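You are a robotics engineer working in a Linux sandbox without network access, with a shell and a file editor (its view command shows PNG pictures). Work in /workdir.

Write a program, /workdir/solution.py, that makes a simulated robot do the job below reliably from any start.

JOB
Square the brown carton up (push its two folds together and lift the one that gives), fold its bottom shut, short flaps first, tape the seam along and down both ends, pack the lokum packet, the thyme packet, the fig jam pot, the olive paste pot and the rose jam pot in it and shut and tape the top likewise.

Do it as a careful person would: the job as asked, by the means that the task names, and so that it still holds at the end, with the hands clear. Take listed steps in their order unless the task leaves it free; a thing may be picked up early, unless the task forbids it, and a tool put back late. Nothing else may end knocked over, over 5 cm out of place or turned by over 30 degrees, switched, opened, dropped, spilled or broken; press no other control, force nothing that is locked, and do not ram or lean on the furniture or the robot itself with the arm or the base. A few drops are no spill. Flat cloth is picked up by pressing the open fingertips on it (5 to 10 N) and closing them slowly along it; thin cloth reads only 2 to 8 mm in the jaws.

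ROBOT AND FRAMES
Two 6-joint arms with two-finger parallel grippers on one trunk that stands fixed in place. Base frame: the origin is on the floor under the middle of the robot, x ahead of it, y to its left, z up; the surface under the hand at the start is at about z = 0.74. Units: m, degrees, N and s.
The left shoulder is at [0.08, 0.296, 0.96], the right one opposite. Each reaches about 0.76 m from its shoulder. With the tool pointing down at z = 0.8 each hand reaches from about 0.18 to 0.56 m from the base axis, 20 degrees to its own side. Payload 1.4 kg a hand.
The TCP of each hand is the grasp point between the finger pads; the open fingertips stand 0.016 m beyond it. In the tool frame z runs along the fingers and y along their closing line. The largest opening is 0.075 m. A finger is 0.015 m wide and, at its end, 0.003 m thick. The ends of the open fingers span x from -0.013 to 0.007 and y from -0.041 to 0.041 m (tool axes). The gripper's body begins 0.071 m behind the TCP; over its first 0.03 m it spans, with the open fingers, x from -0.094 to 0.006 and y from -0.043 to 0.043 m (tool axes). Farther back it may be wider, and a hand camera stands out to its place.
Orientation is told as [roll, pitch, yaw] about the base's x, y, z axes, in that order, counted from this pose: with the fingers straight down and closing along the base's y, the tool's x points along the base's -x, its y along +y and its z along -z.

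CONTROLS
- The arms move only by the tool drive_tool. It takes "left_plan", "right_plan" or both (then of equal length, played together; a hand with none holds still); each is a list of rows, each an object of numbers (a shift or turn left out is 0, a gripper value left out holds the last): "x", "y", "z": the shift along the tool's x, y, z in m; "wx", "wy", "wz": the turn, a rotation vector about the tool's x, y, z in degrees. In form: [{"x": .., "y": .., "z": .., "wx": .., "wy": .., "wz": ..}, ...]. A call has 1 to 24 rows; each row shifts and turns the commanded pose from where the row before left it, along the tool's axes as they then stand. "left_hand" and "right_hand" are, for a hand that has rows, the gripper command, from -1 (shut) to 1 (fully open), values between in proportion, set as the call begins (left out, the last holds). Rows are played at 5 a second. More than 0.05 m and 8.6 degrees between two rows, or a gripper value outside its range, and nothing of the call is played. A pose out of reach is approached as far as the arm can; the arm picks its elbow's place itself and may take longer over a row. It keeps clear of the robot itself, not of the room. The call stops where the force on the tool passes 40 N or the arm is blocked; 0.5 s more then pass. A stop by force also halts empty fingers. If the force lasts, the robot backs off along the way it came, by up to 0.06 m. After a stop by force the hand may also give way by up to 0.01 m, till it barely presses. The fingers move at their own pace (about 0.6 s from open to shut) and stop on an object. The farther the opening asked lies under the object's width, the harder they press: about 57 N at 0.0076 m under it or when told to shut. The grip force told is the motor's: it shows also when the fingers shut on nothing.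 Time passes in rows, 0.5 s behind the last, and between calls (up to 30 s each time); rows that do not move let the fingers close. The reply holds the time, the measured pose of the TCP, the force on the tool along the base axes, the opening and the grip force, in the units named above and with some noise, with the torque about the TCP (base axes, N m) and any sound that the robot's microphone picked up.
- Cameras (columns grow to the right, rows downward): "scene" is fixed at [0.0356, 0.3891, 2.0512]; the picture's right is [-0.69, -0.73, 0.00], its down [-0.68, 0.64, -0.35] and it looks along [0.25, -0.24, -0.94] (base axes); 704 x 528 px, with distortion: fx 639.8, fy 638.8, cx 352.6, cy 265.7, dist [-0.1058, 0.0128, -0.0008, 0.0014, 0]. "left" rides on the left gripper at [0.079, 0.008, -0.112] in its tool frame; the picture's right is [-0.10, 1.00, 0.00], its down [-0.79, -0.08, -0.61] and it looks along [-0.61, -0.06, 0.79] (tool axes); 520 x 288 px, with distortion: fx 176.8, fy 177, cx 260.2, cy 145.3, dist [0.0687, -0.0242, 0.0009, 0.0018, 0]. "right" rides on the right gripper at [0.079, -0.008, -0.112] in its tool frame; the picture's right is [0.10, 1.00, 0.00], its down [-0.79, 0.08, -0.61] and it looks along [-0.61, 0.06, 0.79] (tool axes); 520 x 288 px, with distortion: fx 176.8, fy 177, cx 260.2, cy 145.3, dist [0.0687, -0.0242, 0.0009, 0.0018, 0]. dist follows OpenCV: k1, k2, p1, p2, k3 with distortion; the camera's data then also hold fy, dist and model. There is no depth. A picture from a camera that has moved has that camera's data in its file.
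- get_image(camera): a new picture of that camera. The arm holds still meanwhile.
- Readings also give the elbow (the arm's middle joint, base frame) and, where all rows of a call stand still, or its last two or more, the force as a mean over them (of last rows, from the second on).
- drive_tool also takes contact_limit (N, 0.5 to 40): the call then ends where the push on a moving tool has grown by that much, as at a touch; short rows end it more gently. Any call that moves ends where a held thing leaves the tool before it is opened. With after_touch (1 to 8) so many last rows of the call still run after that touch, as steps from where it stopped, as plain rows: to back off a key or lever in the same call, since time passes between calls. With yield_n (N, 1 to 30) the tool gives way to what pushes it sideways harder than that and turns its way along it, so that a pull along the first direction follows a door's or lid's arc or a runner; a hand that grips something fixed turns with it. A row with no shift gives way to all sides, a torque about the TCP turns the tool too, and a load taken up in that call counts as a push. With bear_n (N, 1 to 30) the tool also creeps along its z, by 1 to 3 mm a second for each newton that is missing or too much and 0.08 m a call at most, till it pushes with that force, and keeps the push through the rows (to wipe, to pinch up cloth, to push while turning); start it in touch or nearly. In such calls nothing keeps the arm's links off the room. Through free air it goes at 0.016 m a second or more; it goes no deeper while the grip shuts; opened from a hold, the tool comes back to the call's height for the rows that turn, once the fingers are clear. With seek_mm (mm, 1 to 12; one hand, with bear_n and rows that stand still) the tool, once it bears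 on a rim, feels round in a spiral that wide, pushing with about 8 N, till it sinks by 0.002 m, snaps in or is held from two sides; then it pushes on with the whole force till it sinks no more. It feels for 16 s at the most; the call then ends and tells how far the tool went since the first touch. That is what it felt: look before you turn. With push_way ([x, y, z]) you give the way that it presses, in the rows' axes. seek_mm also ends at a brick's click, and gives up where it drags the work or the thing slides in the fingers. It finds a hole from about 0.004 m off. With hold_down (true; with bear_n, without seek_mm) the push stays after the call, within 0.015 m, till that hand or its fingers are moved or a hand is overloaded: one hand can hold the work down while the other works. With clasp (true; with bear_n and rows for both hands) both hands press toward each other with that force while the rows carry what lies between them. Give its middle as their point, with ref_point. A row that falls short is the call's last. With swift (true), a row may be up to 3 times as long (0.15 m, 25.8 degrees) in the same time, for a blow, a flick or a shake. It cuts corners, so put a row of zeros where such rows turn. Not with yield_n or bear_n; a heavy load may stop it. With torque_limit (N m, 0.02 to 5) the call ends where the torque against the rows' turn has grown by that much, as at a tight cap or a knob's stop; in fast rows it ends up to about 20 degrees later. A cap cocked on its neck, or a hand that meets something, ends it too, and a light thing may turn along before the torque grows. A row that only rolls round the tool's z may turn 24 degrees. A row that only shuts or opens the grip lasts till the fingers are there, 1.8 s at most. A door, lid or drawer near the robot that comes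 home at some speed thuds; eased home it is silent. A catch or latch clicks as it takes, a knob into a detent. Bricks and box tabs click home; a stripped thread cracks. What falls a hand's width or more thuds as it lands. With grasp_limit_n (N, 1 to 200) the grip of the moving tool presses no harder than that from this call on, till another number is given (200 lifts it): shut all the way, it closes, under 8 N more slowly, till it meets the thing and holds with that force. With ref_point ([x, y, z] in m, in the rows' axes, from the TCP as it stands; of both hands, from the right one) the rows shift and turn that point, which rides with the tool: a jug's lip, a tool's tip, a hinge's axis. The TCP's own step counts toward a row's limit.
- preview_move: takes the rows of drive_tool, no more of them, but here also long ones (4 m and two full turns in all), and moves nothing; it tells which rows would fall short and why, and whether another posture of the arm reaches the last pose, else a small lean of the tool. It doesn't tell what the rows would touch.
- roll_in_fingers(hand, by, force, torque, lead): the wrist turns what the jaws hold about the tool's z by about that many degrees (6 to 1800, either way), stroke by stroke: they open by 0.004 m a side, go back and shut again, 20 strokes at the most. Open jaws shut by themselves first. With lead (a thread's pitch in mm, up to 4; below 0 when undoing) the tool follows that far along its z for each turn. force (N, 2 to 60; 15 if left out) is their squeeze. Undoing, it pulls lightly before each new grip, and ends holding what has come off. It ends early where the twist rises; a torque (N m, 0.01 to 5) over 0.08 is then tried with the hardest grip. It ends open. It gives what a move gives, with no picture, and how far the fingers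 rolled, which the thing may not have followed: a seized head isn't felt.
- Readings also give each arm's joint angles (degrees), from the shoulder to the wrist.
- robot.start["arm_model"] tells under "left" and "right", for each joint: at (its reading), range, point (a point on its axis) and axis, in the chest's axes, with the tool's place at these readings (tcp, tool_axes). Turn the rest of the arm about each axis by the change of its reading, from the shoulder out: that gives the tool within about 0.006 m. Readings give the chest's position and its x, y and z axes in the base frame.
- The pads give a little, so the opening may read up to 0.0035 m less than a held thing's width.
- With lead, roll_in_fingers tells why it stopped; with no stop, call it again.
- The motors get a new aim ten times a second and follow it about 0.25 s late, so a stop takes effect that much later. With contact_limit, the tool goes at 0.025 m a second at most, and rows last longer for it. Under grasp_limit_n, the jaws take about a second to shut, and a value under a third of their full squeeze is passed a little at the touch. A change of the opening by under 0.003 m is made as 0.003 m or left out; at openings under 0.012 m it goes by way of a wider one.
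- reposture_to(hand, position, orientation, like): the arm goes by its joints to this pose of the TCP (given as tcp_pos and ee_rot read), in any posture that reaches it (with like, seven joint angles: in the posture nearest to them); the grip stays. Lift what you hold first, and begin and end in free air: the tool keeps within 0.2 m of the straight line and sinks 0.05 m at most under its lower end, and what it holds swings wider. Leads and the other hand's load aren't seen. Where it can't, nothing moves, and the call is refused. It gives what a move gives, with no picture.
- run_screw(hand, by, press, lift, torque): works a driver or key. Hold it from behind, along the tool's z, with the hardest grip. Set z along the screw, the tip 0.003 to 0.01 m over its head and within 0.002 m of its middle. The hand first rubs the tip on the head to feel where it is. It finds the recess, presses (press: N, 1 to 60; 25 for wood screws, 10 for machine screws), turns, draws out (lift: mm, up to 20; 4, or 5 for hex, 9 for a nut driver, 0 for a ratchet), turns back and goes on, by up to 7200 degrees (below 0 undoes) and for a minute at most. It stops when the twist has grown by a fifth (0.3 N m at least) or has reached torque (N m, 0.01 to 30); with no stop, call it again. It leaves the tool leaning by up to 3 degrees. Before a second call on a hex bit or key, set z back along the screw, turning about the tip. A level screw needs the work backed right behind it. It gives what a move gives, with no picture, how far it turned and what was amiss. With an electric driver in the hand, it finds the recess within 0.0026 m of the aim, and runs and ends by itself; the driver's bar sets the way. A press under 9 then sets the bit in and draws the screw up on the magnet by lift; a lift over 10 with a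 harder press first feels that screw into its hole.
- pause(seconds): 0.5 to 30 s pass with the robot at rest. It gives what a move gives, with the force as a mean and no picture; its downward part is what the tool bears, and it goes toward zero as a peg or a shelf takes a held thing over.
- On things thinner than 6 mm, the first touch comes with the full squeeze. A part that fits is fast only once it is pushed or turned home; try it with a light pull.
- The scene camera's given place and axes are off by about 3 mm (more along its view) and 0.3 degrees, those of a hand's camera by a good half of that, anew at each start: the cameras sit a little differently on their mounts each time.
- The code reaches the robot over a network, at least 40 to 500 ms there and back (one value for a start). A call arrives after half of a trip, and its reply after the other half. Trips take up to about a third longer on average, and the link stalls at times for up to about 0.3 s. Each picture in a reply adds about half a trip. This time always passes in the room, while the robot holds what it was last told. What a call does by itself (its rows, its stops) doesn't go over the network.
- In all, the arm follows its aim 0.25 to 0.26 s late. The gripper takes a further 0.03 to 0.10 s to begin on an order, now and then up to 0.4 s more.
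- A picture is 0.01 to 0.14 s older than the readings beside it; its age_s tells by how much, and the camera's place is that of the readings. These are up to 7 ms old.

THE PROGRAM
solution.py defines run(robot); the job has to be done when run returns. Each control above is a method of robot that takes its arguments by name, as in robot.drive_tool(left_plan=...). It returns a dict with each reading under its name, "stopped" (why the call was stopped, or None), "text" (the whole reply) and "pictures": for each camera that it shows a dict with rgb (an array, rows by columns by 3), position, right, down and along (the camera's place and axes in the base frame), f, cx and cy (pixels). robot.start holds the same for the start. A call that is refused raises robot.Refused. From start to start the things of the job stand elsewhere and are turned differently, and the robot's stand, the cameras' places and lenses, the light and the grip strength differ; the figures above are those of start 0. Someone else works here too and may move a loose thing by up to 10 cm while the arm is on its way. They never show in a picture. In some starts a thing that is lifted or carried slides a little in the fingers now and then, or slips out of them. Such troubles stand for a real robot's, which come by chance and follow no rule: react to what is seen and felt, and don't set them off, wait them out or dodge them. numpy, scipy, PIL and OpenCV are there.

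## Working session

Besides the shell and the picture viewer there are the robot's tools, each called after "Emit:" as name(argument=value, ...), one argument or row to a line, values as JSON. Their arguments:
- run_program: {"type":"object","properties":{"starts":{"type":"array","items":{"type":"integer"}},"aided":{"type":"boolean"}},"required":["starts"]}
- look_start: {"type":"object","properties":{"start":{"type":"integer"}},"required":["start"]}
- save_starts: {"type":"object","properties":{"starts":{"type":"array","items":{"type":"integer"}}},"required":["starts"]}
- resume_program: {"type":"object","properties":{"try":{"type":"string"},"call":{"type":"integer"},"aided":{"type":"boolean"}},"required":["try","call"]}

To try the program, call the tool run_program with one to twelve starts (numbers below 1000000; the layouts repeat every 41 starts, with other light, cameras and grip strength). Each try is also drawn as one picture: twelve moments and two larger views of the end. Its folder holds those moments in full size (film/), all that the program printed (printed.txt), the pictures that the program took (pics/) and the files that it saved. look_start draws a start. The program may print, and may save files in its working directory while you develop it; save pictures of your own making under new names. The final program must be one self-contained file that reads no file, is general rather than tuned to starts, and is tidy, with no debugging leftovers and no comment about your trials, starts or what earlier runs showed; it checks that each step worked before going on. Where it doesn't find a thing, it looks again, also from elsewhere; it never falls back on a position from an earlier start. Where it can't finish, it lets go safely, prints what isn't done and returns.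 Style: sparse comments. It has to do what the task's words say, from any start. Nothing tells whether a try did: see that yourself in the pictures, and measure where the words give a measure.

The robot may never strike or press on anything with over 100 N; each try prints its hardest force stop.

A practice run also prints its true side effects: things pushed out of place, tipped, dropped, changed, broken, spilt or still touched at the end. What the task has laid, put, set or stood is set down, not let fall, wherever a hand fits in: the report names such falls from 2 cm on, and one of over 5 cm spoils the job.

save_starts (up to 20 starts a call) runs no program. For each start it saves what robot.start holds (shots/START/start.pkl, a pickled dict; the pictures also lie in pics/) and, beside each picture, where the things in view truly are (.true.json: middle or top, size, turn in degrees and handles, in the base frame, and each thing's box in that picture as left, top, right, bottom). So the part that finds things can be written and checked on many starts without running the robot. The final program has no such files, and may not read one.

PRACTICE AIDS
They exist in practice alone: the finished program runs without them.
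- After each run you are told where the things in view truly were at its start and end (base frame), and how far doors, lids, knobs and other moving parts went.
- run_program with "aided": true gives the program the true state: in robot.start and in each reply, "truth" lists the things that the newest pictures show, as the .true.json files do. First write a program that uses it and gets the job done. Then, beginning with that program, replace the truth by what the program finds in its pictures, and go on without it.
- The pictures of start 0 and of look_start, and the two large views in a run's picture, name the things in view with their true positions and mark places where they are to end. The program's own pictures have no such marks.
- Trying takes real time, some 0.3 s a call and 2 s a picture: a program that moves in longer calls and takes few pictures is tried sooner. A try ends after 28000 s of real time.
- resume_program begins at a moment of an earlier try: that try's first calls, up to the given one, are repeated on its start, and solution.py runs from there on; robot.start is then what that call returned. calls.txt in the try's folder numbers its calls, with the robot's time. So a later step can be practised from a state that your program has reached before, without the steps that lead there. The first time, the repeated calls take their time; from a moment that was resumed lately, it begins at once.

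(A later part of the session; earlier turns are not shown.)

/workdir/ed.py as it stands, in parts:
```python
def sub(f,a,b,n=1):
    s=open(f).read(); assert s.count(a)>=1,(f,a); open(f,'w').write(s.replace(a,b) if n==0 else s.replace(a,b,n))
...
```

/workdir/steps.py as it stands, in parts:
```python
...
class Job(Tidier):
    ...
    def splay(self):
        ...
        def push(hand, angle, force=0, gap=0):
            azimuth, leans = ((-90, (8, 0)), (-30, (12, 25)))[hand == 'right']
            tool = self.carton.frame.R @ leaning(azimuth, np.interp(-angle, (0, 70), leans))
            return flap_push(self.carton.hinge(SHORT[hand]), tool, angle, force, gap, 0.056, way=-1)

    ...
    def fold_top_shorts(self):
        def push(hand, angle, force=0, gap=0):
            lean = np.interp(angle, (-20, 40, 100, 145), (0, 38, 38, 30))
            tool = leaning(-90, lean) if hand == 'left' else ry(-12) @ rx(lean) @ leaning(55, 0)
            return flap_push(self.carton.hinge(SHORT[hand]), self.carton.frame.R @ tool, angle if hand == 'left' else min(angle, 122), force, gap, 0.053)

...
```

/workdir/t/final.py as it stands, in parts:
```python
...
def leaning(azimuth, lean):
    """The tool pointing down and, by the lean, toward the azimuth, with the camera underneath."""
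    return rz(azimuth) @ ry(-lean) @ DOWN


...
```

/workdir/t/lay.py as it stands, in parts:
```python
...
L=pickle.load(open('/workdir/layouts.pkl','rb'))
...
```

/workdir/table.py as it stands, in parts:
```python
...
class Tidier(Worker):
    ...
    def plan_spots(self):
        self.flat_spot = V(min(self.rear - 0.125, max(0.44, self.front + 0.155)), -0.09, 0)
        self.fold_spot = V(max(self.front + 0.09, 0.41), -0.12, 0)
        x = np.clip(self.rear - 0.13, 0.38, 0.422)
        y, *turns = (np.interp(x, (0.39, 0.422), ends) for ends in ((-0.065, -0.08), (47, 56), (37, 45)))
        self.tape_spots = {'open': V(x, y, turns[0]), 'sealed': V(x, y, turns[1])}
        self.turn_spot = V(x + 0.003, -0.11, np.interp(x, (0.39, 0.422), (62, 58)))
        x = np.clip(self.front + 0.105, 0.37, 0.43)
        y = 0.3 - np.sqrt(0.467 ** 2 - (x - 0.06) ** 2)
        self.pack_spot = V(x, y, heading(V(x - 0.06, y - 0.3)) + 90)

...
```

```bash
cd /workdir && cat dry.py devjob.py harness.py stub.py build.py lq.sh ed.py
```

```text
import sys,os; sys.path.insert(0,'/workdir'); sys.path.insert(0,'/workdir/t')
from devjob import *
import dev, lay
WIDTH=dict(bend_long=.0025,stand_up=.0025,take_flap=.0025,slide_tray=.002,slide_gun=.022,take_gun=.022,pack_good=.044)
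class Fake:
    class Refused(Exception): pass
    def __init__(s,st=34):
        s.start=dev.load(st); s.t=0; s.job=None; s.seen={}
        s.cmd={h:Pose(s.start[h+'_tcp_pos'],Rotation.from_euler('xyz',s.start[h+'_ee_rot'],degrees=True).as_matrix()@DOWN) for h in SIDE}; s.w={h:.075 for h in SIDE}
    def rep(s):
        r={'stopped':None,'text':'','pictures':{},'time':s.t}
        for h in SIDE:
            q,m=solve(h,s.cmd[h]); a=s.job.arms[h]
            r[h+'_tcp_pos']=s.cmd[h].p; r[h+'_ee_rot']=Rotation.from_matrix(s.cmd[h].R@DOWN).as_euler('xyz',degrees=True)
            r[h+'_joint angles']=list(np.insert(q,2,0)); r[h+'_gripper_width']=s.w[h]; r[h+'_ft_force']=[0,0,0]; r[h+'_grip_force']=9
        return r
    def say(s,kind,*a):
        key=(kind,who()); s.seen[key]=min(s.seen.get(key,(999,)),(a[0],*map(str,a[1:])))
    def drive_tool(s,**a):
        for h in SIDE:
            for r in a.get(h+'_plan',[]): s.cmd[h]=s.cmd[h]@Pose([r.get(k,0) for k in 'xyz'],turn([r.get('w'+k,0) for k in 'xyz']))
            if h+'_hand' in a:
                s.w[h]=(a[h+'_hand']+1)*.0375
                if s.w[h]==0 and 'grasp_limit_n' in a: s.w[h]=next((WIDTH[k] for k in who().split('/')[::-1] if k in WIDTH),0)
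        s.t+=.7+.2*len(a.get('left_plan') or a.get('right_plan'))
        return s.rep()
    def reposture_to(s,**a): return s.rep()
    def pause(s,seconds): s.t+=seconds; return s.rep()
_move=Rig.move
def move(g,left=None,right=None,**k):
    f=g.robot.r; job=f.job
    ways={h:(w if isinstance(w,list) else [w]) for h,w in (('left',left),('right',right)) if w is not None}
    for i in range(len(next(iter(ways.values())))):
        P={h:pose_of(ways[h][i]) if h in ways else g.arms[h].aim.pose for h in SIDE}; B={h:job.balls(h,P[h],k.get('grip',{}).get(h)) for h in SIDE}
        d=Space([(Pose((9,9,9)),V(0,0,0))],B['left']).clearance(B['right']).min()
        if d<.008: f.say('ARMS',mm(d))
        for h in ways:
            r=g.arms[h].room(P[h])
            if r<4: f.say('TIGHT'+h[0],round(r),g.arms[h].solve(P[h]).round(),mm(job.carton.frame.inv()@P[h]@TIP),xyw(job.carton.place))
            for nm,bx in (('TRUNK',TRUNK),('LEAF',job.things['leaflet'])):
                d=Space(bx).clearance(B[h])
                if d.min()<.006: f.say(nm+h[0],mm(d.min()),d.argmin(),mm(B[h][d.argmin(),:3]),mm(job.carton.frame.inv()@P[h]@TIP))
    out=_move(g,left,right,**k)
    for h in ways:
        a=g.arms[h]; a.q=a.wanted.copy(); a.lag*=0
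    return out
Dry.check_tape=lambda s:True
def setup(i):
    if '_' in str(i):
        f=Fake(34); job=begin(f,Dry); f.job=job; old=restore(i,'0')[0]
        for k in 'front rear things carton places homes ground'.split(): setattr(job,k,getattr(old,k))
        job.eyes.scene=old.eyes.scene; job.plan_spots(); return job
    i=int(i)
    f=Fake(i); job=begin(f,Dry); f.job=job; l=lay.L[i]; F,goods=lay.layout(i); c=dev.truth(i).get('brown carton')
    job.front=job_front=float(np.clip(l['table'][0],.15,.32)) if l['table'][0]<.4 else l['leaflet'][0]-.42
    lf=l['leaflet'] if l['leaflet'][1]<0 else V(.68,-.17,0); gun=l['gun'] if l['gun'][1]<0 and abs(wrap(l['gun'][2]))<40 else V(job.front+.27,lf[1]-.35,10); gun[2]=wrap(gun[2])
    flat=V(*(V(*c['centre'])+rz(c['yaw'])@V(.07,0,0))[:2],wrap(c['yaw']+90)) if c else V(job.front+.2,lf[1]-.03,-100)
    job.things={'table':[TOP],'leaflet':leaflet_boxes(lf)}; job.rear=lf[0]+(lf[1]+.08)*np.tan(np.radians(lf[2]))
    job.carton=flat_carton(flat); job.places={'tape gun':gun,'tray':place_of(F),**{k:place_of(p) for k,p in goods.items()}}; job.homes={k:v.copy() for k,v in job.places.items()}
    job.ground=np.float32((GRID[...,0]>job.front)&(GRID[...,1]<max(lf[1]+.61,.3))&(GRID[...,1]>lf[1]-.62))*2-1
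    job.plan_spots(); return job
def flush(job):
    for k,v in job.robot.r.seen.items(): print('  ',*k,*v)
    job.robot.r.seen.clear()
if __name__=='__main__':
    Rig.move=move; os.makedirs('/tmp/dry',exist_ok=True); os.chdir('/tmp/dry'); open('log.txt','w')
    for i in sys.argv[2:]:
        job=setup(i); print('layout',i,'front',mm(job.front),'rear',mm(job.rear))
        for h in SIDE: job.park(h)
        for k in [int(c,16) for c in sys.argv[1]]:
            t=time.time(); before=job.places['tray']
            try: getattr(job,STEPS[k])()
            except Trouble as e: flush(job); print('  TROUBLE',STEPS[k],e,[f.name for f in traceback.extract_tb(e.__traceback__)][1:]); break
            flush(job)
            if k==1 and before is not job.places['tray']: print('   tray',xyw(before),xyw(job.places['tray']))
            if time.time()-t>12: print('   slow',STEPS[k],round(time.time()-t))
        print('   time',round(job.robot.t))
from harness import *
import carton_old as O, inspect
def who(): return '/'.join(f.function for f in inspect.stack(0)[::-1] if f.filename.endswith(('steps.py','table.py')) and f.function[0]!='<')
def true_carton(job,pred,fresh=None):
    T={k[13:]:t for k,t in job.robot.truth.items() if k.startswith('brown carton') and (fresh is None or t['n']>=fresh)}
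    c=job.old; pts={}
    for k,t in T.items():
        w=k.split()
        if not w: pts['front']=t['centre']
        elif w[-1]=='wall': pts[w[0]]=t['centre']; c.angle=180-t['now'] if w[0]=='back' else t['now']
        elif w[-1]=='flap': pts[w[0],w[1]]=t['centre']; c.flaps[w[0],w[1]]=t['now']
    if len(pts)<3: return None
    P=O.Carton(Pose(),c.angle,c.flaps).plates(); A=np.array([P[k][0].p for k in pts]); B=np.array(list(pts.values()))
    R=Rotation.align_vectors(B-B.mean(0),A-A.mean(0))[0].as_matrix(); c.pose=Pose(B.mean(0)-R@A.mean(0),R); s=R[2,1]
    job.tilt=np.degrees(np.arccos(abs(s if abs(s)>.7 else R[2,2]))); job.high=c.pose.p[2]
    if abs(s)<.7 and abs(R[2,0])>.7:
        job.tilt=np.degrees(np.arccos(abs(R[2,0]))); return Carton('tipped',[*c.pose.p[:2],pred.place[2]+wrap(heading(R[:,1])-90-pred.place[2],180),c.angle,90,90,90,90])
    if abs(s)<.7: return Carton('lying',[*c.pose.p[:2],pred.place[2]+wrap(heading(R[:,1])-pred.place[2]),c.angle,0,0,0,0])
    end='top' if s>0 else 'bottom'
    new=Carton('sealed' if s>0 else 'open',[*c.pose.p[:2],pred.place[2]+wrap(heading(R[:,0])+90-pred.place[2],180),180-c.angle if s>0 else c.angle,0,0,0,0])
    P=c.plates(); return new.but(**{w:c.flaps[min(O.WALLS,key=lambda o:np.linalg.norm((P[o][0].p-new.hinge(w).p)[:2])),end] for w in WALLS})
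def cs(c): return '-' if c is None else f"{c.stance[0]}{xyw(c.place)} {c.angle:.0f}"+('' if c.stance=='lying' else ' '+','.join(f'{a:.0f}' for a in c.flaps.values()))
def true_place(job,name):
    t=job.robot.truth.get({'tray':'cream gift tray','tape gun':'red tape gun'}.get(name,name))
    return t and 'centre' in t and (V(*t['centre'][:2],t['yaw']),t['n'])
_choose=Worker.choose
def choose(s,hand,options,aims,width=0,space=None,**k):
    r=_choose(s,hand,options,aims,width,space,**k)
    if r is None and inspect.stack(0)[1].function=='approach':
        space=space or s.space(skip=['carton']); o=max(options,key=lambda o:s.margin(hand,aims(o),width,space)); out=[]
        for a in aims(o):
            c=space.clearance(s.balls(hand,pose_of(a),width)); c[FINGERTIPS]=9; out.append((round(s.arms[hand].room(pose_of(a))),mm(c.min()),int(c.argmin())))
        w=min(aims(o),key=lambda a:s.arms[hand].room(pose_of(a))); msg=f'choose {o} {out} {s.arms[hand].solve(pose_of(w)).round()}'; log(msg)
        if isinstance(s,Dry): print('  ',msg)
    return r
def cmd_gap(s):
    B={h:arm_balls(Arm(h),solve(h,a.sent)[0],hand_balls(a.width)) for h,a in s.arms.items()}
    return mm(Space([(Pose((9,9,9)),V(0,0,0))],B['left']).clearance(B['right']).min())
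Worker.choose=choose
class Dev(Job):
    crutch=False
    def __init__(s,robot):
        super().__init__(robot); s.old=O.Carton(Pose())
    def see(s,*cameras,loose=()):
        pred=s.carton; n0=s.robot.n+1; views=s.views(*cameras); true=true_carton(s,pred,n0)
        found=find_carton(views,[pred,*s.or_else],loose); SEES.append(dict(ns=[v.n for v in views],pred=(pred.stance,pred.state),true=true and (true.stance,true.state),loose=loose,who=who(),or_else=[(c.stance,c.state) for c in s.or_else]))
        if found is None:
            log('see BAD none',who().split('/')[-1],cs(true),'pred',cs(pred))
            if not (s.crutch and true): raise Trouble('the carton is not as expected')
        s.carton,s.or_else=found or true,[]
        if true is None: return log('see',who().split('/')[-1],cs(s.carton),'no truth')
        d=s.carton.state-true.state; bad=np.hypot(*d[:2])>.012 or (abs(d[2:])*(np.minimum(s.carton.state,true.state)[2:]<V(999,999,999,78,999,78))>V(4,7,11,14,11,14)).any() or true.stance!=s.carton.stance
        log('see',who().split('/')[-1],cs(true),'err',mm(d[:2]),d[2:4].round(),'BAD '+cs(s.carton) if bad else '',f'tilt {s.tilt:.0f}' if s.tilt>3 else '')
        if bad and s.crutch:
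            s.carton=true
    def recover(s):
        super().recover(); log('recovered',cs(s.carton),'true',s.carton and cs(true_carton(s,s.carton,s.robot.n-12)))
    def locate(s,name,hand,*a):
        super().locate(name,hand,*a); t=true_place(s,name)
        if t:
            d=s.places[name]-t[0]; d[2]=0 if 'pot' in name else wrap(d[2],360 if 'gun' in name else 180); bad=np.hypot(*d[:2])>.015 or abs(d[2])>8
            log('loc',name[:5],xyw(t[0]),'err',xyw(d),'BAD' if bad else '','' if t[1]>=s.robot.n-1 else 'old')
            if bad and s.crutch and t[1]>=s.robot.n-1: s.places[name]=t[0]
        else: log('loc',name[:5],xyw(s.places[name]))
    def follow(s,speed=.04,drag=0,**ways):
        if not (len(s.held['right']) and 'right' in ways): return super().follow(speed,drag,**ways)
        for a in ways['right']:
            super().follow(speed,drag,right=[a]); F=s.carton.frame.inv()
            log('roll',mm(F@a.pose@a.at)[1:],mm(F@s.right.pose@a.at),mm(F.R@s.bias['right'])[1:],(F.R@s.right.aim.force).round(1)[1:],s.rig.reply['text'].count('rip')-s.rig.reply['text'].count('grip'))
    def note(s,*w):
        if w[0]=='sweep':
            F=s.carton.frame.inv()
            return log('swp',w[1],*[f"{h[0]}{mm(F.R@(s.arms[h].tip-a.pose@TIP))}{(F.R@s.arms[h].aim.force).round().astype(int).tolist()}".replace(' ','') for h,a in w[2].items()],'gap',cmd_gap(s))
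        if w[0]=='trouble':
            s.views('scene','left','right'); finish()
            return log('RETRY',w[1],'/'.join(f'{f.name}:{f.lineno}' for f in traceback.extract_tb(w[1].__traceback__)[1:]),cs(true_carton(s,s.carton,s.robot.n-2)),[(k,mm(t['centre']),t.get('yaw'),t.get('tilt')) for k,t in s.robot.truth.items() if k.endswith(tuple(v[0] for v in s.taken.values())) and 'centre' in t])
        if w[0]=='chosen': return log(*w)
        if w[0]=='tips':
            F=s.carton.frame.inv(); s.views('scene'); c=true_carton(s,s.carton,s.robot.n)
            return log('tips',w[1],*[f"{h[0]}{mm(F@a.pose@a.aim.at)}{(F.R@a.felt).round(1).tolist()}".replace(' ','') for h,a in s.arms.items()],cs(c)[:18],round(s.tilt),mm(s.high-TABLE))
        w=[round(1000*float(x),1) if isinstance(x,float) else x for x in w]
        if w[0] in('put','left'):
            s.views('left'); t=s.robot.truth.get(w[1]); w+=[mm(s.carton.frame.inv()@t['centre']),t.get('tilt'),'tip',mm(s.carton.frame.inv()@s.left.pose@HOLD)] if t and 'centre' in t else []
        elif w[0].startswith('gun'):
            s.views('scene','right'); t=s.robot.truth.get('red tape gun'); F=s.carton.frame.inv(); G=s.right.pose@TAPING_GRIP.inv()
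            w+=['roller',mm(F@G@ROLLER),'off',t and mm(F.R@(t['centre']-G.p)),cs(true_carton(s,s.carton,s.robot.n-1))]
        elif w[0] in('crease','hanging'):
            s.views('scene'); w+=[cs(true_carton(s,s.carton,s.robot.n)),round(s.tilt)]
        log('note',*w)
class Dry(Job):
    def __init__(s,robot):
        super().__init__(robot)
        for a in s.arms.values(): a.calibrate(np.r_[0,.5,0,3,0,-1,np.zeros(2),.008,np.zeros(8)]); a.restart()
    def see(s,*a,**k): pass
    def locate(s,*a,**k): pass
    def pin(s): super().pin(); return True
STEPS=['look_round','clear_tray','square_up','fold_bottom_shorts','fold_longs','tape','turn_over','pack','fold_top_shorts','fold_longs','tape','put_back']
def play(robot,last=11,cls=Dev):
    resume,first=None,0
    if robot.start['time']>1:
        def gap(f):
            j=pickle.load(open(f,'rb'))[0]
            return max(abs(j.arms[h].q-np.delete(robot.start[h+'_joint angles'],2)).max() for h in SIDE)
        f=min(sorted(glob.glob('/workdir/runs/0[5-9]*/state_[0-9]*.pkl')+glob.glob('/workdir/runs/[1-9]*/state_[0-9]*.pkl'))[::-1][:150],key=gap); assert gap(f)<1.5,(f,gap(f))
        k=f.split('state_')[1][:-4]; resume,first=(f.split('/')[-2],k),int(k)+1
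    job=begin(robot,cls,resume); job.or_else=[]; job.taken={}
    if resume and not hasattr(job,'turn_spot'): job.plan_spots()
    def go():
        for k in range(first,last+1):
            job.do(getattr(job,STEPS[k]))
            if k==0:
                for sh,v in zip(SHOTS,VIEWS): sh['pose']=v.pose
                log('front',mm(job.front),'rear',mm(job.rear),'flat',xyw(job.carton.place),cs(true_carton(job,job.carton)))
            if cls is Dev: checkpoint(job,k)
            finish()
    guarded(go)
import resource, pickle, glob, time, traceback, re, os
from steps import *
np.set_printoptions(precision=3,suppress=True,linewidth=200)
class Tap:
    """counts calls, logs stops and sounds, keeps the truth"""
    def __init__(s,r): s.r=r; s.n=0; s.start=r.start; s.Refused=r.Refused; s.truth={}; s.t=0; s.note(r.start)
    def note(s,out):
        s.t=out.get('time',s.t)
        for t in out.get('truth',[]): s.truth[t['name']]=dict(t,n=s.n)
    def __getattr__(s,k):
        if k.startswith('__'): raise AttributeError(k)
        f=getattr(s.r,k)
        def g(**a):
            try: out=f(**a)
            except s.Refused as e: log('REFUSED',k,str(e)[:200]); raise
            s.n+=1; s.note(out)
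            if out.get('stopped'): log('  STOP',out['stopped'][:130])
            ex=[l for l in out.get('text','').split('\n') if l and not l.startswith(('time','left_','right_','chest','left joints','right joints','truth','stopped','stops so','picture','scene','left:','right:'))]
            if ex and k!='get_image': log('  TXT',' | '.join(ex)[:200])
            return out
        return g
TAP=[None]
def log(*a):
    with open('log.txt','a') as f: print(f'#{TAP[0].n}',*a,file=f)
def mm(v): return np.round(np.asarray(v)*1000).astype(int).tolist()
def xyw(x): return None if x is None else '(%.0f %.0f %.1f)'%tuple(np.asarray(x)*V(1000,1000,1))
SHOTS=[]; SEES=[]; VIEWS=[]
_view=Eyes.view
def view(self,camera,picture=None):
    v=_view(self,camera,picture); tap=TAP[0]
    if tap:
        if len(VIEWS)<40: VIEWS.append(v)
        v.n=tap.n; SHOTS.append(dict(n=tap.n,camera=camera,pose=v.pose,joints=v.joints,wood=dict(self.wood),f=v.f,centre=v.centre,lens=v.lens,
            balls=np.vstack([arm_balls(a,a.joints,hand_balls(a.width)) for a in self.rig.arms.values()]),truth={k:t for k,t in tap.truth.items() if t['n']==tap.n}))
    return v
Eyes.view=view
def load_views(run,ns=None):
    d=sorted(glob.glob(f'/workdir/runs/{run}*'))[-1]; out=[]
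    S=pickle.load(open(d+'/shots.pkl','rb')); F=sorted(glob.glob(d+'/pics/*.png'),key=lambda f:int(os.path.basename(f).split('_')[0]))[-len(S):]
    for s,f in zip(S,F):
        assert s['camera'] in f,(s['n'],f)
        if ns is not None and s['n'] not in ns: continue
        rgb=cv2.imread(f)[...,::-1].copy()
        v=View(s['camera'],dict(rgb=rgb,f=s['f'][0],fy=s['f'][1],cx=s['centre'][0],cy=s['centre'][1],dist=s['lens']),s['pose'],s['balls'],s['wood']); v.joints,v.n,v.truth=s['joints'],s['n'],s['truth']; out.append(v)
    return out
def checkpoint(job,name):
    tap=job.robot; job.robot=job.rig.robot=None; reply,job.rig.reply=job.rig.reply,None; lk,job.lookouts=job.lookouts,None
    pickle.dump((job,tap.n,tap.truth),open(f'state_{name}.pkl','wb')); job.robot=job.rig.robot=tap; job.rig.reply=reply; job.lookouts=lk
    log(f'== {name} t={tap.t:.0f} cpu={time.process_time():.0f} real={time.time()-T0:.0f} rss={resource.getrusage(0).ru_maxrss//1024}')
def restore(run,name):
    return pickle.load(open(sorted(glob.glob(f'/workdir/runs/{run}*'))[-1]+f'/state_{name}.pkl','rb'))
T0=time.time()
def begin(robot,cls,resume=None):
    tap=TAP[0]=Tap(robot)
    if not resume: return cls(tap)
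    job,tap.n,tap.truth=restore(*resume); job.__class__=cls; job.robot=job.rig.robot=tap; job.rig.reply=robot.start
    job.lookouts={hand:lookouts(hand,job.eyes.mounts[hand]) for hand in SIDE}
    return job
def finish(): pickle.dump(SHOTS,open('shots.pkl','wb')); pickle.dump(SEES,open('sees.pkl','wb'))
def guarded(f):
    try: f()
    except Exception as e: log('EXC',traceback.format_exc()[-900:]); print('EXC',repr(e)[:100])
    finish()
import sys; sys.path.insert(0,'/workdir')
from devjob import *
def run(robot): play(robot)
"""python build.py [out]: joins the modules into one file"""
import re,sys
out=[]
for m in 'core carton plan sight eyes room work table steps'.split():
    s=open(f'/workdir/{m}.py').read()
    s=re.sub(r'^from \w+ import \*\n+','',s)
    s=re.sub(r'\n    def note\(self, \*words\):\n        pass\n','',s)
    s=re.sub(r'^ *(self\.note\(|hs = |hs\.append).*\n','',s,flags=re.M)
    out.append(s.strip('\n'))
head='"""Squares a flat carton up, tapes its bottom, packs five goods in it and tapes its top."""\n'
s=head+'\n\n\n'.join(out)+'\n'
assert 'note' not in s
open(sys.argv[1] if len(sys.argv)>1 else '/workdir/solution.py','w').write(s); compile(s,'s','exec'); print(len(s.split('\n')),'lines')
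#!/bin/bash
# lq.sh run [tail]: only what went wrong, then the last lines
for d in runs/$1*; do echo "--- $d $(grep -E '==' $d/log.txt | awk '{printf "%s:%s ",$3,substr($1,2)}') $(grep -E '==' $d/log.txt | tail -1 | cut -d' ' -f4-)"
grep -E 'BAD|STOP|REFUSED|TXT|choose|RETRY' $d/log.txt | grep -v -E 'heard: (rip|snap)(, (rip|snap))*$' | sed 's/err \[/[/; s/  */ /g' | cut -c1-${W:-130} | head -${N:-12}
if grep -q -E 'EXC|GAVE' $d/log.txt; then echo ...; grep -v -e '^    ' -e Traceback -e '^$' -e ' roll ' -e 'harness.py' -e 'devjob.py' -e 'heard: rip$' $d/log.txt | tail -${2:-8} | sed 's/err \[/[/; s/  */ /g; s/ File "\/workdir\// /; s/", line / /' | cut -c1-${W:-130}; fi; done
def sub(f,a,b,n=1):
    s=open(f).read(); assert s.count(a)>=1,(f,a); open(f,'w').write(s.replace(a,b) if n==0 else s.replace(a,b,n))
def between(f,a,b,new):
    s=open(f).read(); i=s.index(a); j=s.index(b,i+1) if b else len(s); open(f,'w').write(s[:i]+new+s[j:])
```

```bash
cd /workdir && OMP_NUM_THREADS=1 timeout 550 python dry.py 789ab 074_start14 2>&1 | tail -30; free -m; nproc
```

```text
layout 074_start14 front 318 rear 755
   choose (0, -60, -1) [(17, -29, 11), (6, -59, 11), (8, -59, 11), (3, -29, 11)] [ 71.  83.  88. -82. 120. -93.]
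  TROUBLE pack the left hand cannot get there ['pack', 'shift', 'take_flap', 'approach']
   time 7
               total        used        free      shared  buff/cache   available
Mem:            3984         355        3415          13         438        3629
Swap:              0           0           0
2
```

```bash
cd /workdir && cat carton.py plan.py
```

```text
from core import *

# ---------------------------------------------------------------- the carton

LONG, WIDE, WALL, CARD, FLAP, SLOT = 0.2, 0.14, 0.102, 0.0035, 0.071, 0.003
WALLS = ('front', 'far', 'back', 'near')


def on_table(x, y, yaw):
    return Pose((x, y, TABLE), rz(yaw))


def place_of(pose):
    return V(*pose.p[:2], pose.yaw)


class Carton:
    """Lying on its front wall, standing on its open lower flaps, tipped from there onto its far wall, or standing on its sealed bottom.

    Standing, its x runs from the front wall to the back wall and its y from the far wall to the near wall.
    Its state is its place, the angle between its walls, and how far each upper flap is folded in.
    """

    def __init__(self, stance, state):
        self.stance, self.state = stance, np.array(state, float)
        self.place, self.angle = self.state[:3], self.state[3]
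        self.flaps = dict(zip(WALLS, self.state[4:]))
        self.frame = on_table(*self.place)
        if stance == 'lying':
            self.pose = self.frame @ Pose((0, 0, CARD + WIDE * sind(self.angle) / 2), ry(-90))
        elif stance == 'tipped':
            self.pose = self.frame @ Pose((0, 0, CARD + LONG / 2), rx(90) @ rz(90 - self.angle))
        else:
            self.pose = self.frame + (WALL / 2 + (FLAP if stance == 'open' else 0.0015)) * Z
        self.rim = self.pose.p[2] + WALL / 2 - TABLE

    def but(self, place=None, angle=None, keep=None, **flaps):
        """The same with some changes; the wall to keep stays where it is."""
        place, angle = self.place if place is None else place, self.angle if angle is None else angle
        new = Carton(self.stance, [*place, angle, *{**self.flaps, **flaps}.values()])
        return new.but(new.place + (self.hinge(keep).p - new.hinge(keep).p) * V(1, 1, 0)) if keep else new

    def hinge(self, wall, end=1):
        """The crease of a wall's upper flap: x inward, y along it, z along the wall."""
        slant = V(sind(self.angle), -cosd(self.angle), 0)
        middle, inward = {'front': (-WIDE / 2 * slant, 0), 'far': (-LONG / 2 * Y, self.angle),
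                          'back': (WIDE / 2 * slant, 180), 'near': (LONG / 2 * Y, self.angle + 180)}[wall]
        return self.pose @ Pose(middle + end * (WALL / 2 - 0.004 * (wall in ('far', 'near'))) * Z, rz(inward))

    def plates(self):
        """Each wall with its upper and its lower flap, as poses and half sizes."""
        boxes = []
        for wall, length in zip(WALLS, (LONG, WIDE, LONG, WIDE)):
            upper, lower = self.hinge(wall), self.hinge(wall, -1)
            height, flap = np.linalg.norm(upper.p - lower.p), V(CARD / 2, length / 2 - SLOT, FLAP / 2)
            boxes += [(lower @ Pose((-CARD / 2, 0, height / 2)), V(CARD / 2, length / 2, height / 2)),
                      (upper @ Pose(R=ry(self.flaps[wall])) @ Pose((-CARD / 2, 0, FLAP / 2)), flap),
                      (lower @ Pose(R=ry(-90 * (self.stance == 'sealed'))) @ Pose((-CARD / 2, 0, -FLAP / 2)), flap)]
        return boxes
from carton import *

# ---------------------------------------------------------------- keeping clear

TRUNK = [(Pose((0.04, 0, 0.875)), V(0.112, 0.42, 0.011)), (Pose((-0.04, 0, 1.2)), V(0.04, 0.04, 0.35))]
TOP = (Pose((0.7, 0, TABLE - 0.5)), V(0.56, 1, 0.5))
FINGER = np.array([[-0.003, 0.002, 0.009, 0.008], [-0.008, 0.004, -0.008, 0.014], [-0.014, 0.007, -0.028, 0.02],
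                   [-0.008, 0.014, -0.058, 0.018], [-0.04, 0.013, -0.052, 0.02], [-0.072, 0.013, -0.064, 0.02]])
PALM = np.array([[-0.015, 0.025, -0.085, 0.022], [-0.015, -0.025, -0.085, 0.022], [-0.072, 0.025, -0.085, 0.022],
                 [-0.072, -0.025, -0.085, 0.022], [-0.044, 0, -0.115, 0.036], [-0.044, 0, -0.1664, 0.04],
                 [0.085, 0, -0.118, 0.022], [0.035, 0, -0.115, 0.018]])
LINKS = np.array([[1 - t, t, 0, 0] for t in (0.33, 0.67, 1)] + [[0, 1 - t, t, 0] for t in (0.2, 0.4, 0.6, 0.8, 1)]
                 + [[0, 0, 0.5, 0.5]])
FINGERTIPS = [0, 1, 6, 7]


def hand_balls(width):
    finger = FINGER + V(0, width / 2, 0, 0)
    return np.vstack([finger, finger * V(1, -1, 1, 1), PALM])


def placed(pose, balls):
    return np.column_stack([pose @ balls[:, :3], balls[:, 3]])


def arm_balls(arm, q, balls):
    pose, points, spins = chain(arm.hand, q)
    links = np.column_stack([LINKS @ points[1:5], np.full(len(LINKS), 0.043)])
    motor = np.append(points[4] + 0.055 * SIDE[arm.hand] * spins[4], 0.036)
    return placed(arm.base, np.vstack([placed(pose, balls), links, motor]))


def box_balls(pose, half, size=0.035):
    counts = np.ceil(half / size).astype(int)
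    grid = np.meshgrid(*[((np.arange(n) + 0.5) / n * 2 - 1) * h for n, h in zip(counts, half)])
    centres = pose @ np.column_stack([part.ravel() for part in grid])
    return np.column_stack([centres, np.full(len(centres), 0.85 * np.linalg.norm(half / counts))])


class Space:
    def __init__(self, boxes, balls=None):
        self.p = np.array([pose.p for pose, _ in boxes])
        self.R = np.array([pose.R for pose, _ in boxes])
        self.half = np.array([half for _, half in boxes])
        self.balls = balls

    def clearance(self, balls):
        """For each ball, its distance to the nearest thing."""
        over = np.abs(np.einsum('nbi,bij->nbj', balls[:, None, :3] - self.p, self.R)) - self.half
        gap = (np.linalg.norm(np.maximum(over, 0), axis=2) + np.minimum(over.max(2), 0)).min(1)
        if self.balls is not None:
            apart = np.linalg.norm(balls[:, None, :3] - self.balls[:, :3], axis=2) - self.balls[:, 3]
            gap = np.minimum(gap, apart.min(1))
        return gap - balls[:, 3]


def find_way(arm, start, goal, space, balls, margin=0.02):
    """Joint angles to pass through between two postures."""
    weight = V(1, 1, 0.8, 0.5, 0.5, 0.3)
    ends = [space.clearance(arm_balls(arm, q, balls)) for q in (start, goal)]

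    def span(a, b):
        return np.linalg.norm((a - b) * weight)

    def clear(q):
        need = margin
        for end, gap in zip((start, goal), ends):
            need = np.minimum(need, gap - 0.003 + 0.001 * span(q, end))
        return (space.clearance(arm_balls(arm, q, balls)) >= need).all()

    def free(a, b):
        steps = np.linspace(a, b, int(span(a, b) / 2.5) + 2)
        return all(clear(q) for q in np.vstack([steps[2::4], steps[::4], steps[1::2]]))

    if free(start, goal):
        return [goal]
    rng = np.random.default_rng(0)
    low, high = LOW + 6 + V(0, 0, 34, 0, 0, 0), HIGH - 6
    trees = [[[start]], [[goal]]]
    for attempt in range(1500):
        mine, other = trees[attempt % 2], trees[1 - attempt % 2]
        aim = np.clip(start + rng.random() * (goal - start) + rng.normal(0, 10 + attempt / 30, 6) / weight, low, high)
        base = min(mine, key=lambda way: span(way[-1], aim))
        q = base[-1] + (aim - base[-1]) * min(1, 25 / span(base[-1], aim))
        if not clear(q) or not free(base[-1], q):
            continue
        mine.append(base + [q])
        meet = min(other, key=lambda way: span(way[-1], q))
        if free(q, meet[-1]):
            way = mine[-1] + meet[::-1]
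            way = way[::-1] if attempt % 2 else way
            short = []
            while len(way) > 1:
                way = way[next(k for k in range(len(way) - 1, 0, -1) if k == 1 or free(way[0], way[k])):]
                short.append(way[0])
            return short
    raise Trouble(f'the {arm.hand} arm finds no free way')
```

```bash
cd /workdir && (OMP_NUM_THREADS=1 timeout 550 python dry.py 123456789ab 074_start14 2>&1 | tail -30); python - <<'E'
import sys; sys.path.insert(0,'/workdir/t')
import lay, numpy as np
for i in range(41):
    try:
        l=lay.L[i]; print(i, {k:np.round(v,2).tolist() for k,v in l.items() if k in('table','leaflet')})
    except Exception as e: print(i,'-')
E
```

```text
layout 074_start14 front 318 rear 755
   tray (538 6 88.0) (518 226 163.0)
   TRUNKr tape/run_tape -5 17 [35, 3, 1045] [18, 289, 268]
   choose 0 [(-3, 78, 20)] [31. 57. 26. 86. 92. 10.]
  TROUBLE pack the right hand cannot get there ['pack', 'splay', 'approach']
   time 596
0 {'table': [0.17, -0.71, 0.49], 'leaflet': [0.58, -0.06, -4.86]}
1 {'table': [0.15, -0.86, 0.57], 'leaflet': [0.75, -0.25, -14.99]}
2 {'table': [0.26, -0.95, 0.35], 'leaflet': [0.67, -0.23, -3.02]}
3 {'table': [0.31, -0.95, 0.35], 'leaflet': [0.72, -0.26, -3.56]}
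4 {'table': [0.17, -0.95, 0.84], 'leaflet': [0.55, -0.07, 0.84]}
5 {'table': [0.27, -0.95, 0.85], 'leaflet': [0.66, -0.08, 0.09]}
6 {'table': [0.17, -0.95, 0.49], 'leaflet': [0.56, -0.14, 0.76]}
7 {'table': [0.27, -0.95, 0.85], 'leaflet': [0.66, -0.03, -4.75]}
8 {'table': [0.42, -0.95, 0.85], 'leaflet': [0.62, -0.1, 8.21]}
9 {'table': [0.19, -0.75, 0.56], 'leaflet': [0.6, -0.17, 4.68]}
10 {'table': [0.27, -0.95, 0.4], 'leaflet': [0.7, -0.23, 4.19]}
11 {'table': [0.17, -0.95, 0.85], 'leaflet': [0.65, -0.03, -5.36]}
12 {'table': [0.31, -0.95, 0.85], 'leaflet': [0.69, -0.26, 1.89]}
13 {'table': [0.22, -0.9, 0.3], 'leaflet': [0.63, -0.31, 5.07]}
14 {'table': [0.32, -0.95, 0.85], 'leaflet': [0.76, -0.27, 2.74]}
15 {'table': [0.27, -0.95, 0.35], 'leaflet': [0.72, -0.26, -0.68]}
16 {'table': [0.22, -0.89, 0.85], 'leaflet': [0.66, -0.28, -4.43]}
17 {'table': [0.49, -0.74, 0.45], 'leaflet': [0.69, -0.16, 1.82]}
18 {'table': [0.16, -0.95, 0.85], 'leaflet': [0.56, -0.24, 7.95]}
19 {'table': [0.27, -0.95, 0.3], 'leaflet': [0.7, -0.3, 2.09]}
20 {'table': [0.05, -0.95, 0.85], 'leaflet': [0.52, 0.65, 11.56]}
21 {'table': [0.16, -0.95, 0.85], 'leaflet': [0.55, -0.26, -2.84]}
22 {'table': [0.27, -0.95, 0.51], 'leaflet': [0.65, -0.1, 12.07]}
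23 {'table': [0.32, -0.84, 0.85], 'leaflet': [0.76, -0.2, -18.36]}
24 {'table': [0.26, -0.95, 0.35], 'leaflet': [0.68, -0.21, -10.44]}
25 {'table': [0.21, -0.8, 0.4], 'leaflet': [0.67, -0.26, 17.37]}
26 {'table': [0.21, -0.76, 0.54], 'leaflet': [0.66, -0.18, 4.65]}
27 {'table': [0.27, -0.75, 0.85], 'leaflet': [0.69, -0.08, 6.11]}
28 {'table': [0.31, -0.95, 0.4], 'leaflet': [0.75, -0.11, -5.57]}
29 {'table': [0.21, -0.81, 0.39], 'leaflet': [0.64, -0.19, -0.1]}
30 {'table': [0.21, -0.95, 0.42], 'leaflet': [0.59, -0.23, -3.4]}
31 {'table': [0.27, -0.95, 0.44], 'leaflet': [0.67, -0.11, -7.65]}
32 {'table': [0.27, -0.95, 0.85], 'leaflet': [0.68, -0.29, 12.48]}
33 {'table': [0.21, -0.95, 0.31], 'leaflet': [0.6, -0.29, -6.63]}
34 {'table': [0.22, -0.69, 0.66], 'leaflet': [0.63, -0.08, -14.0]}
35 {'table': [0.27, -0.95, 0.85], 'leaflet': [0.7, -0.21, -6.88]}
36 {'table': [0.27, -0.95, 0.4], 'leaflet': [0.68, -0.14, 2.5]}
37 {'table': [0.22, -0.7, 0.85], 'leaflet': [0.62, -0.08, -7.19]}
38 {'table': [0.44, -0.95, 0.85], 'leaflet': [0.63, -0.14, 4.93]}
39 {'table': [0.21, -0.95, 0.4], 'leaflet': [0.67, -0.18, 20.73]}
40 -
```

```bash
cd /workdir && cat > t/e1.py <<'E'
import sys; sys.path.insert(0,'/workdir')
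from ed import *
sub('table.py',"x = np.clip(self.front + 0.105, 0.37, 0.43)","x = np.clip(self.front + 0.095, 0.37, 0.415)")
sub('steps.py',"azimuth, leans = ((-90, (8, 0)), (-30, (12, 25)))[hand == 'right']","azimuth, leans = ((-90, (8, 0)), (-30, (np.interp(self.pack_spot[0], (0.37, 0.41), (12, 22)), 26)))[hand == 'right']")
E
python t/e1.py; (OMP_NUM_THREADS=1 timeout 550 python dry.py 123456789ab 074_start14 23 2>&1 | tail -30) & (OMP_NUM_THREADS=1 timeout 550 python dry.py 123456789ab 074_start3 074_start8 2>&1 | tail -30); wait
```

```text
layout 074_start3 front 310 rear 730
   tray (598 170 164.0) (518 230 149.0)
   TRUNKr tape/run_tape -5 17 [35, 3, 1045] [18, 289, 268]
   TIGHTr fold_top_shorts -15 [ 20.  64.  21. 106.  52. -91.] [-2, -83, 182] (405 -15 47.6)
   TRUNKr tape/run_tape -3 12 [150, 95, 905] [26, 271, 165]
   time 1048
layout 074_start8 front 130 rear 521
   tray (382 198 20.0) (362 238 20.0)
   TRUNKl square_up/open_flat/pin 6 17 [194, -77, 903] [-111, 66, 3]
   TRUNKl square_up/open_flat 6 17 [194, -77, 903] [-111, 36, 3]
   TRUNKr square_up/stand_up -3 5 [169, -49, 879] [-136, -40, 114]
   TRUNKr tape/run_tape -18 43 [25, 40, 1056] [18, 289, 271]
   ARMS tape/run_tape 0
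   LEAFr tape/run_tape 5 27 [535, -255, 861] [18, -200, 224]
   ARMS tape/run_tape -10
   TRUNKr tape/run_tape -1 18 [161, 43, 905] [36, 271, 160]
   time 1040
layout 074_start14 front 318 rear 755
   tray (538 6 88.0) (518 226 163.0)
   TRUNKr tape/run_tape -5 17 [35, 3, 1045] [18, 289, 268]
   TIGHTr fold_top_shorts -19 [ 21.  68.  14. 110.  52. -92.] [-2, -83, 182] (413 -6 49.1)
   TRUNKr tape/run_tape -3 12 [150, 95, 905] [26, 271, 165]
   time 1085
layout 23 front 318 rear 800
   tray (531 97 101.0) (512 238 146.0)
   TRUNKr tape/run_tape -5 17 [35, 3, 1045] [18, 289, 268]
   TIGHTr fold_top_shorts -19 [ 21.  68.  14. 110.  52. -92.] [-2, -83, 182] (413 -6 49.1)
   TRUNKr tape/run_tape -3 12 [150, 95, 905] [26, 271, 165]
   time 1046
```

```bash
cd /workdir && cat > t/e1.py <<'E'
import sys; sys.path.insert(0,'/workdir')
from ed import *
sub('table.py',"x = np.clip(self.front + 0.095, 0.37, 0.415)","x = max(self.front + 0.075, 0.37)")
sub('steps.py',"np.interp(self.pack_spot[0], (0.37, 0.41), (12, 22)), 26","np.interp(self.pack_spot[0], (0.37, 0.395), (12, 18)), 25")
sub('steps.py',"ry(-12) @ rx(lean) @ leaning(55, 0)","ry(-np.interp(self.pack_spot[0], (0.37, 0.395), (12, 23))) @ rx(lean) @ leaning(55, 0)")
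E
python t/e1.py; (OMP_NUM_THREADS=1 timeout 550 python dry.py 123456789ab 074_start14 23 2>&1 | tail -30) & (OMP_NUM_THREADS=1 timeout 550 python dry.py 123456789ab 074_start3 074_start5 2>&1 | tail -30); wait
```

```text
layout 074_start3 front 310 rear 730
   tray (598 170 164.0) (518 230 149.0)
   TRUNKr tape/run_tape -5 17 [35, 3, 1045] [18, 289, 268]
   TRUNKr tape/run_tape -3 12 [150, 95, 905] [26, 271, 165]
   time 1041
layout 074_start5 front 270 rear 666
   tray (590 326 44.0) (530 306 44.0)
   TRUNKr tape/run_tape -5 17 [35, 3, 1045] [18, 289, 268]
   TIGHTl pack/pack_good/lift 3 [ -2.  65.  37.  62. 104.  42.] [436, 121, 78] (370 -49 41.6)
   TRUNKr tape/run_tape -3 12 [150, 95, 905] [26, 271, 165]
   time 1030
layout 074_start14 front 318 rear 755
   tray (538 6 88.0) (518 226 163.0)
   TRUNKr tape/run_tape -5 17 [35, 3, 1045] [18, 289, 268]
   TRUNKr tape/run_tape -3 12 [150, 95, 905] [26, 271, 165]
   time 1081
layout 23 front 318 rear 800
   tray (531 97 101.0) (512 238 146.0)
   TRUNKr tape/run_tape -5 17 [35, 3, 1045] [18, 289, 268]
   TRUNKr tape/run_tape -3 12 [150, 95, 905] [26, 271, 165]
   time 1046
```

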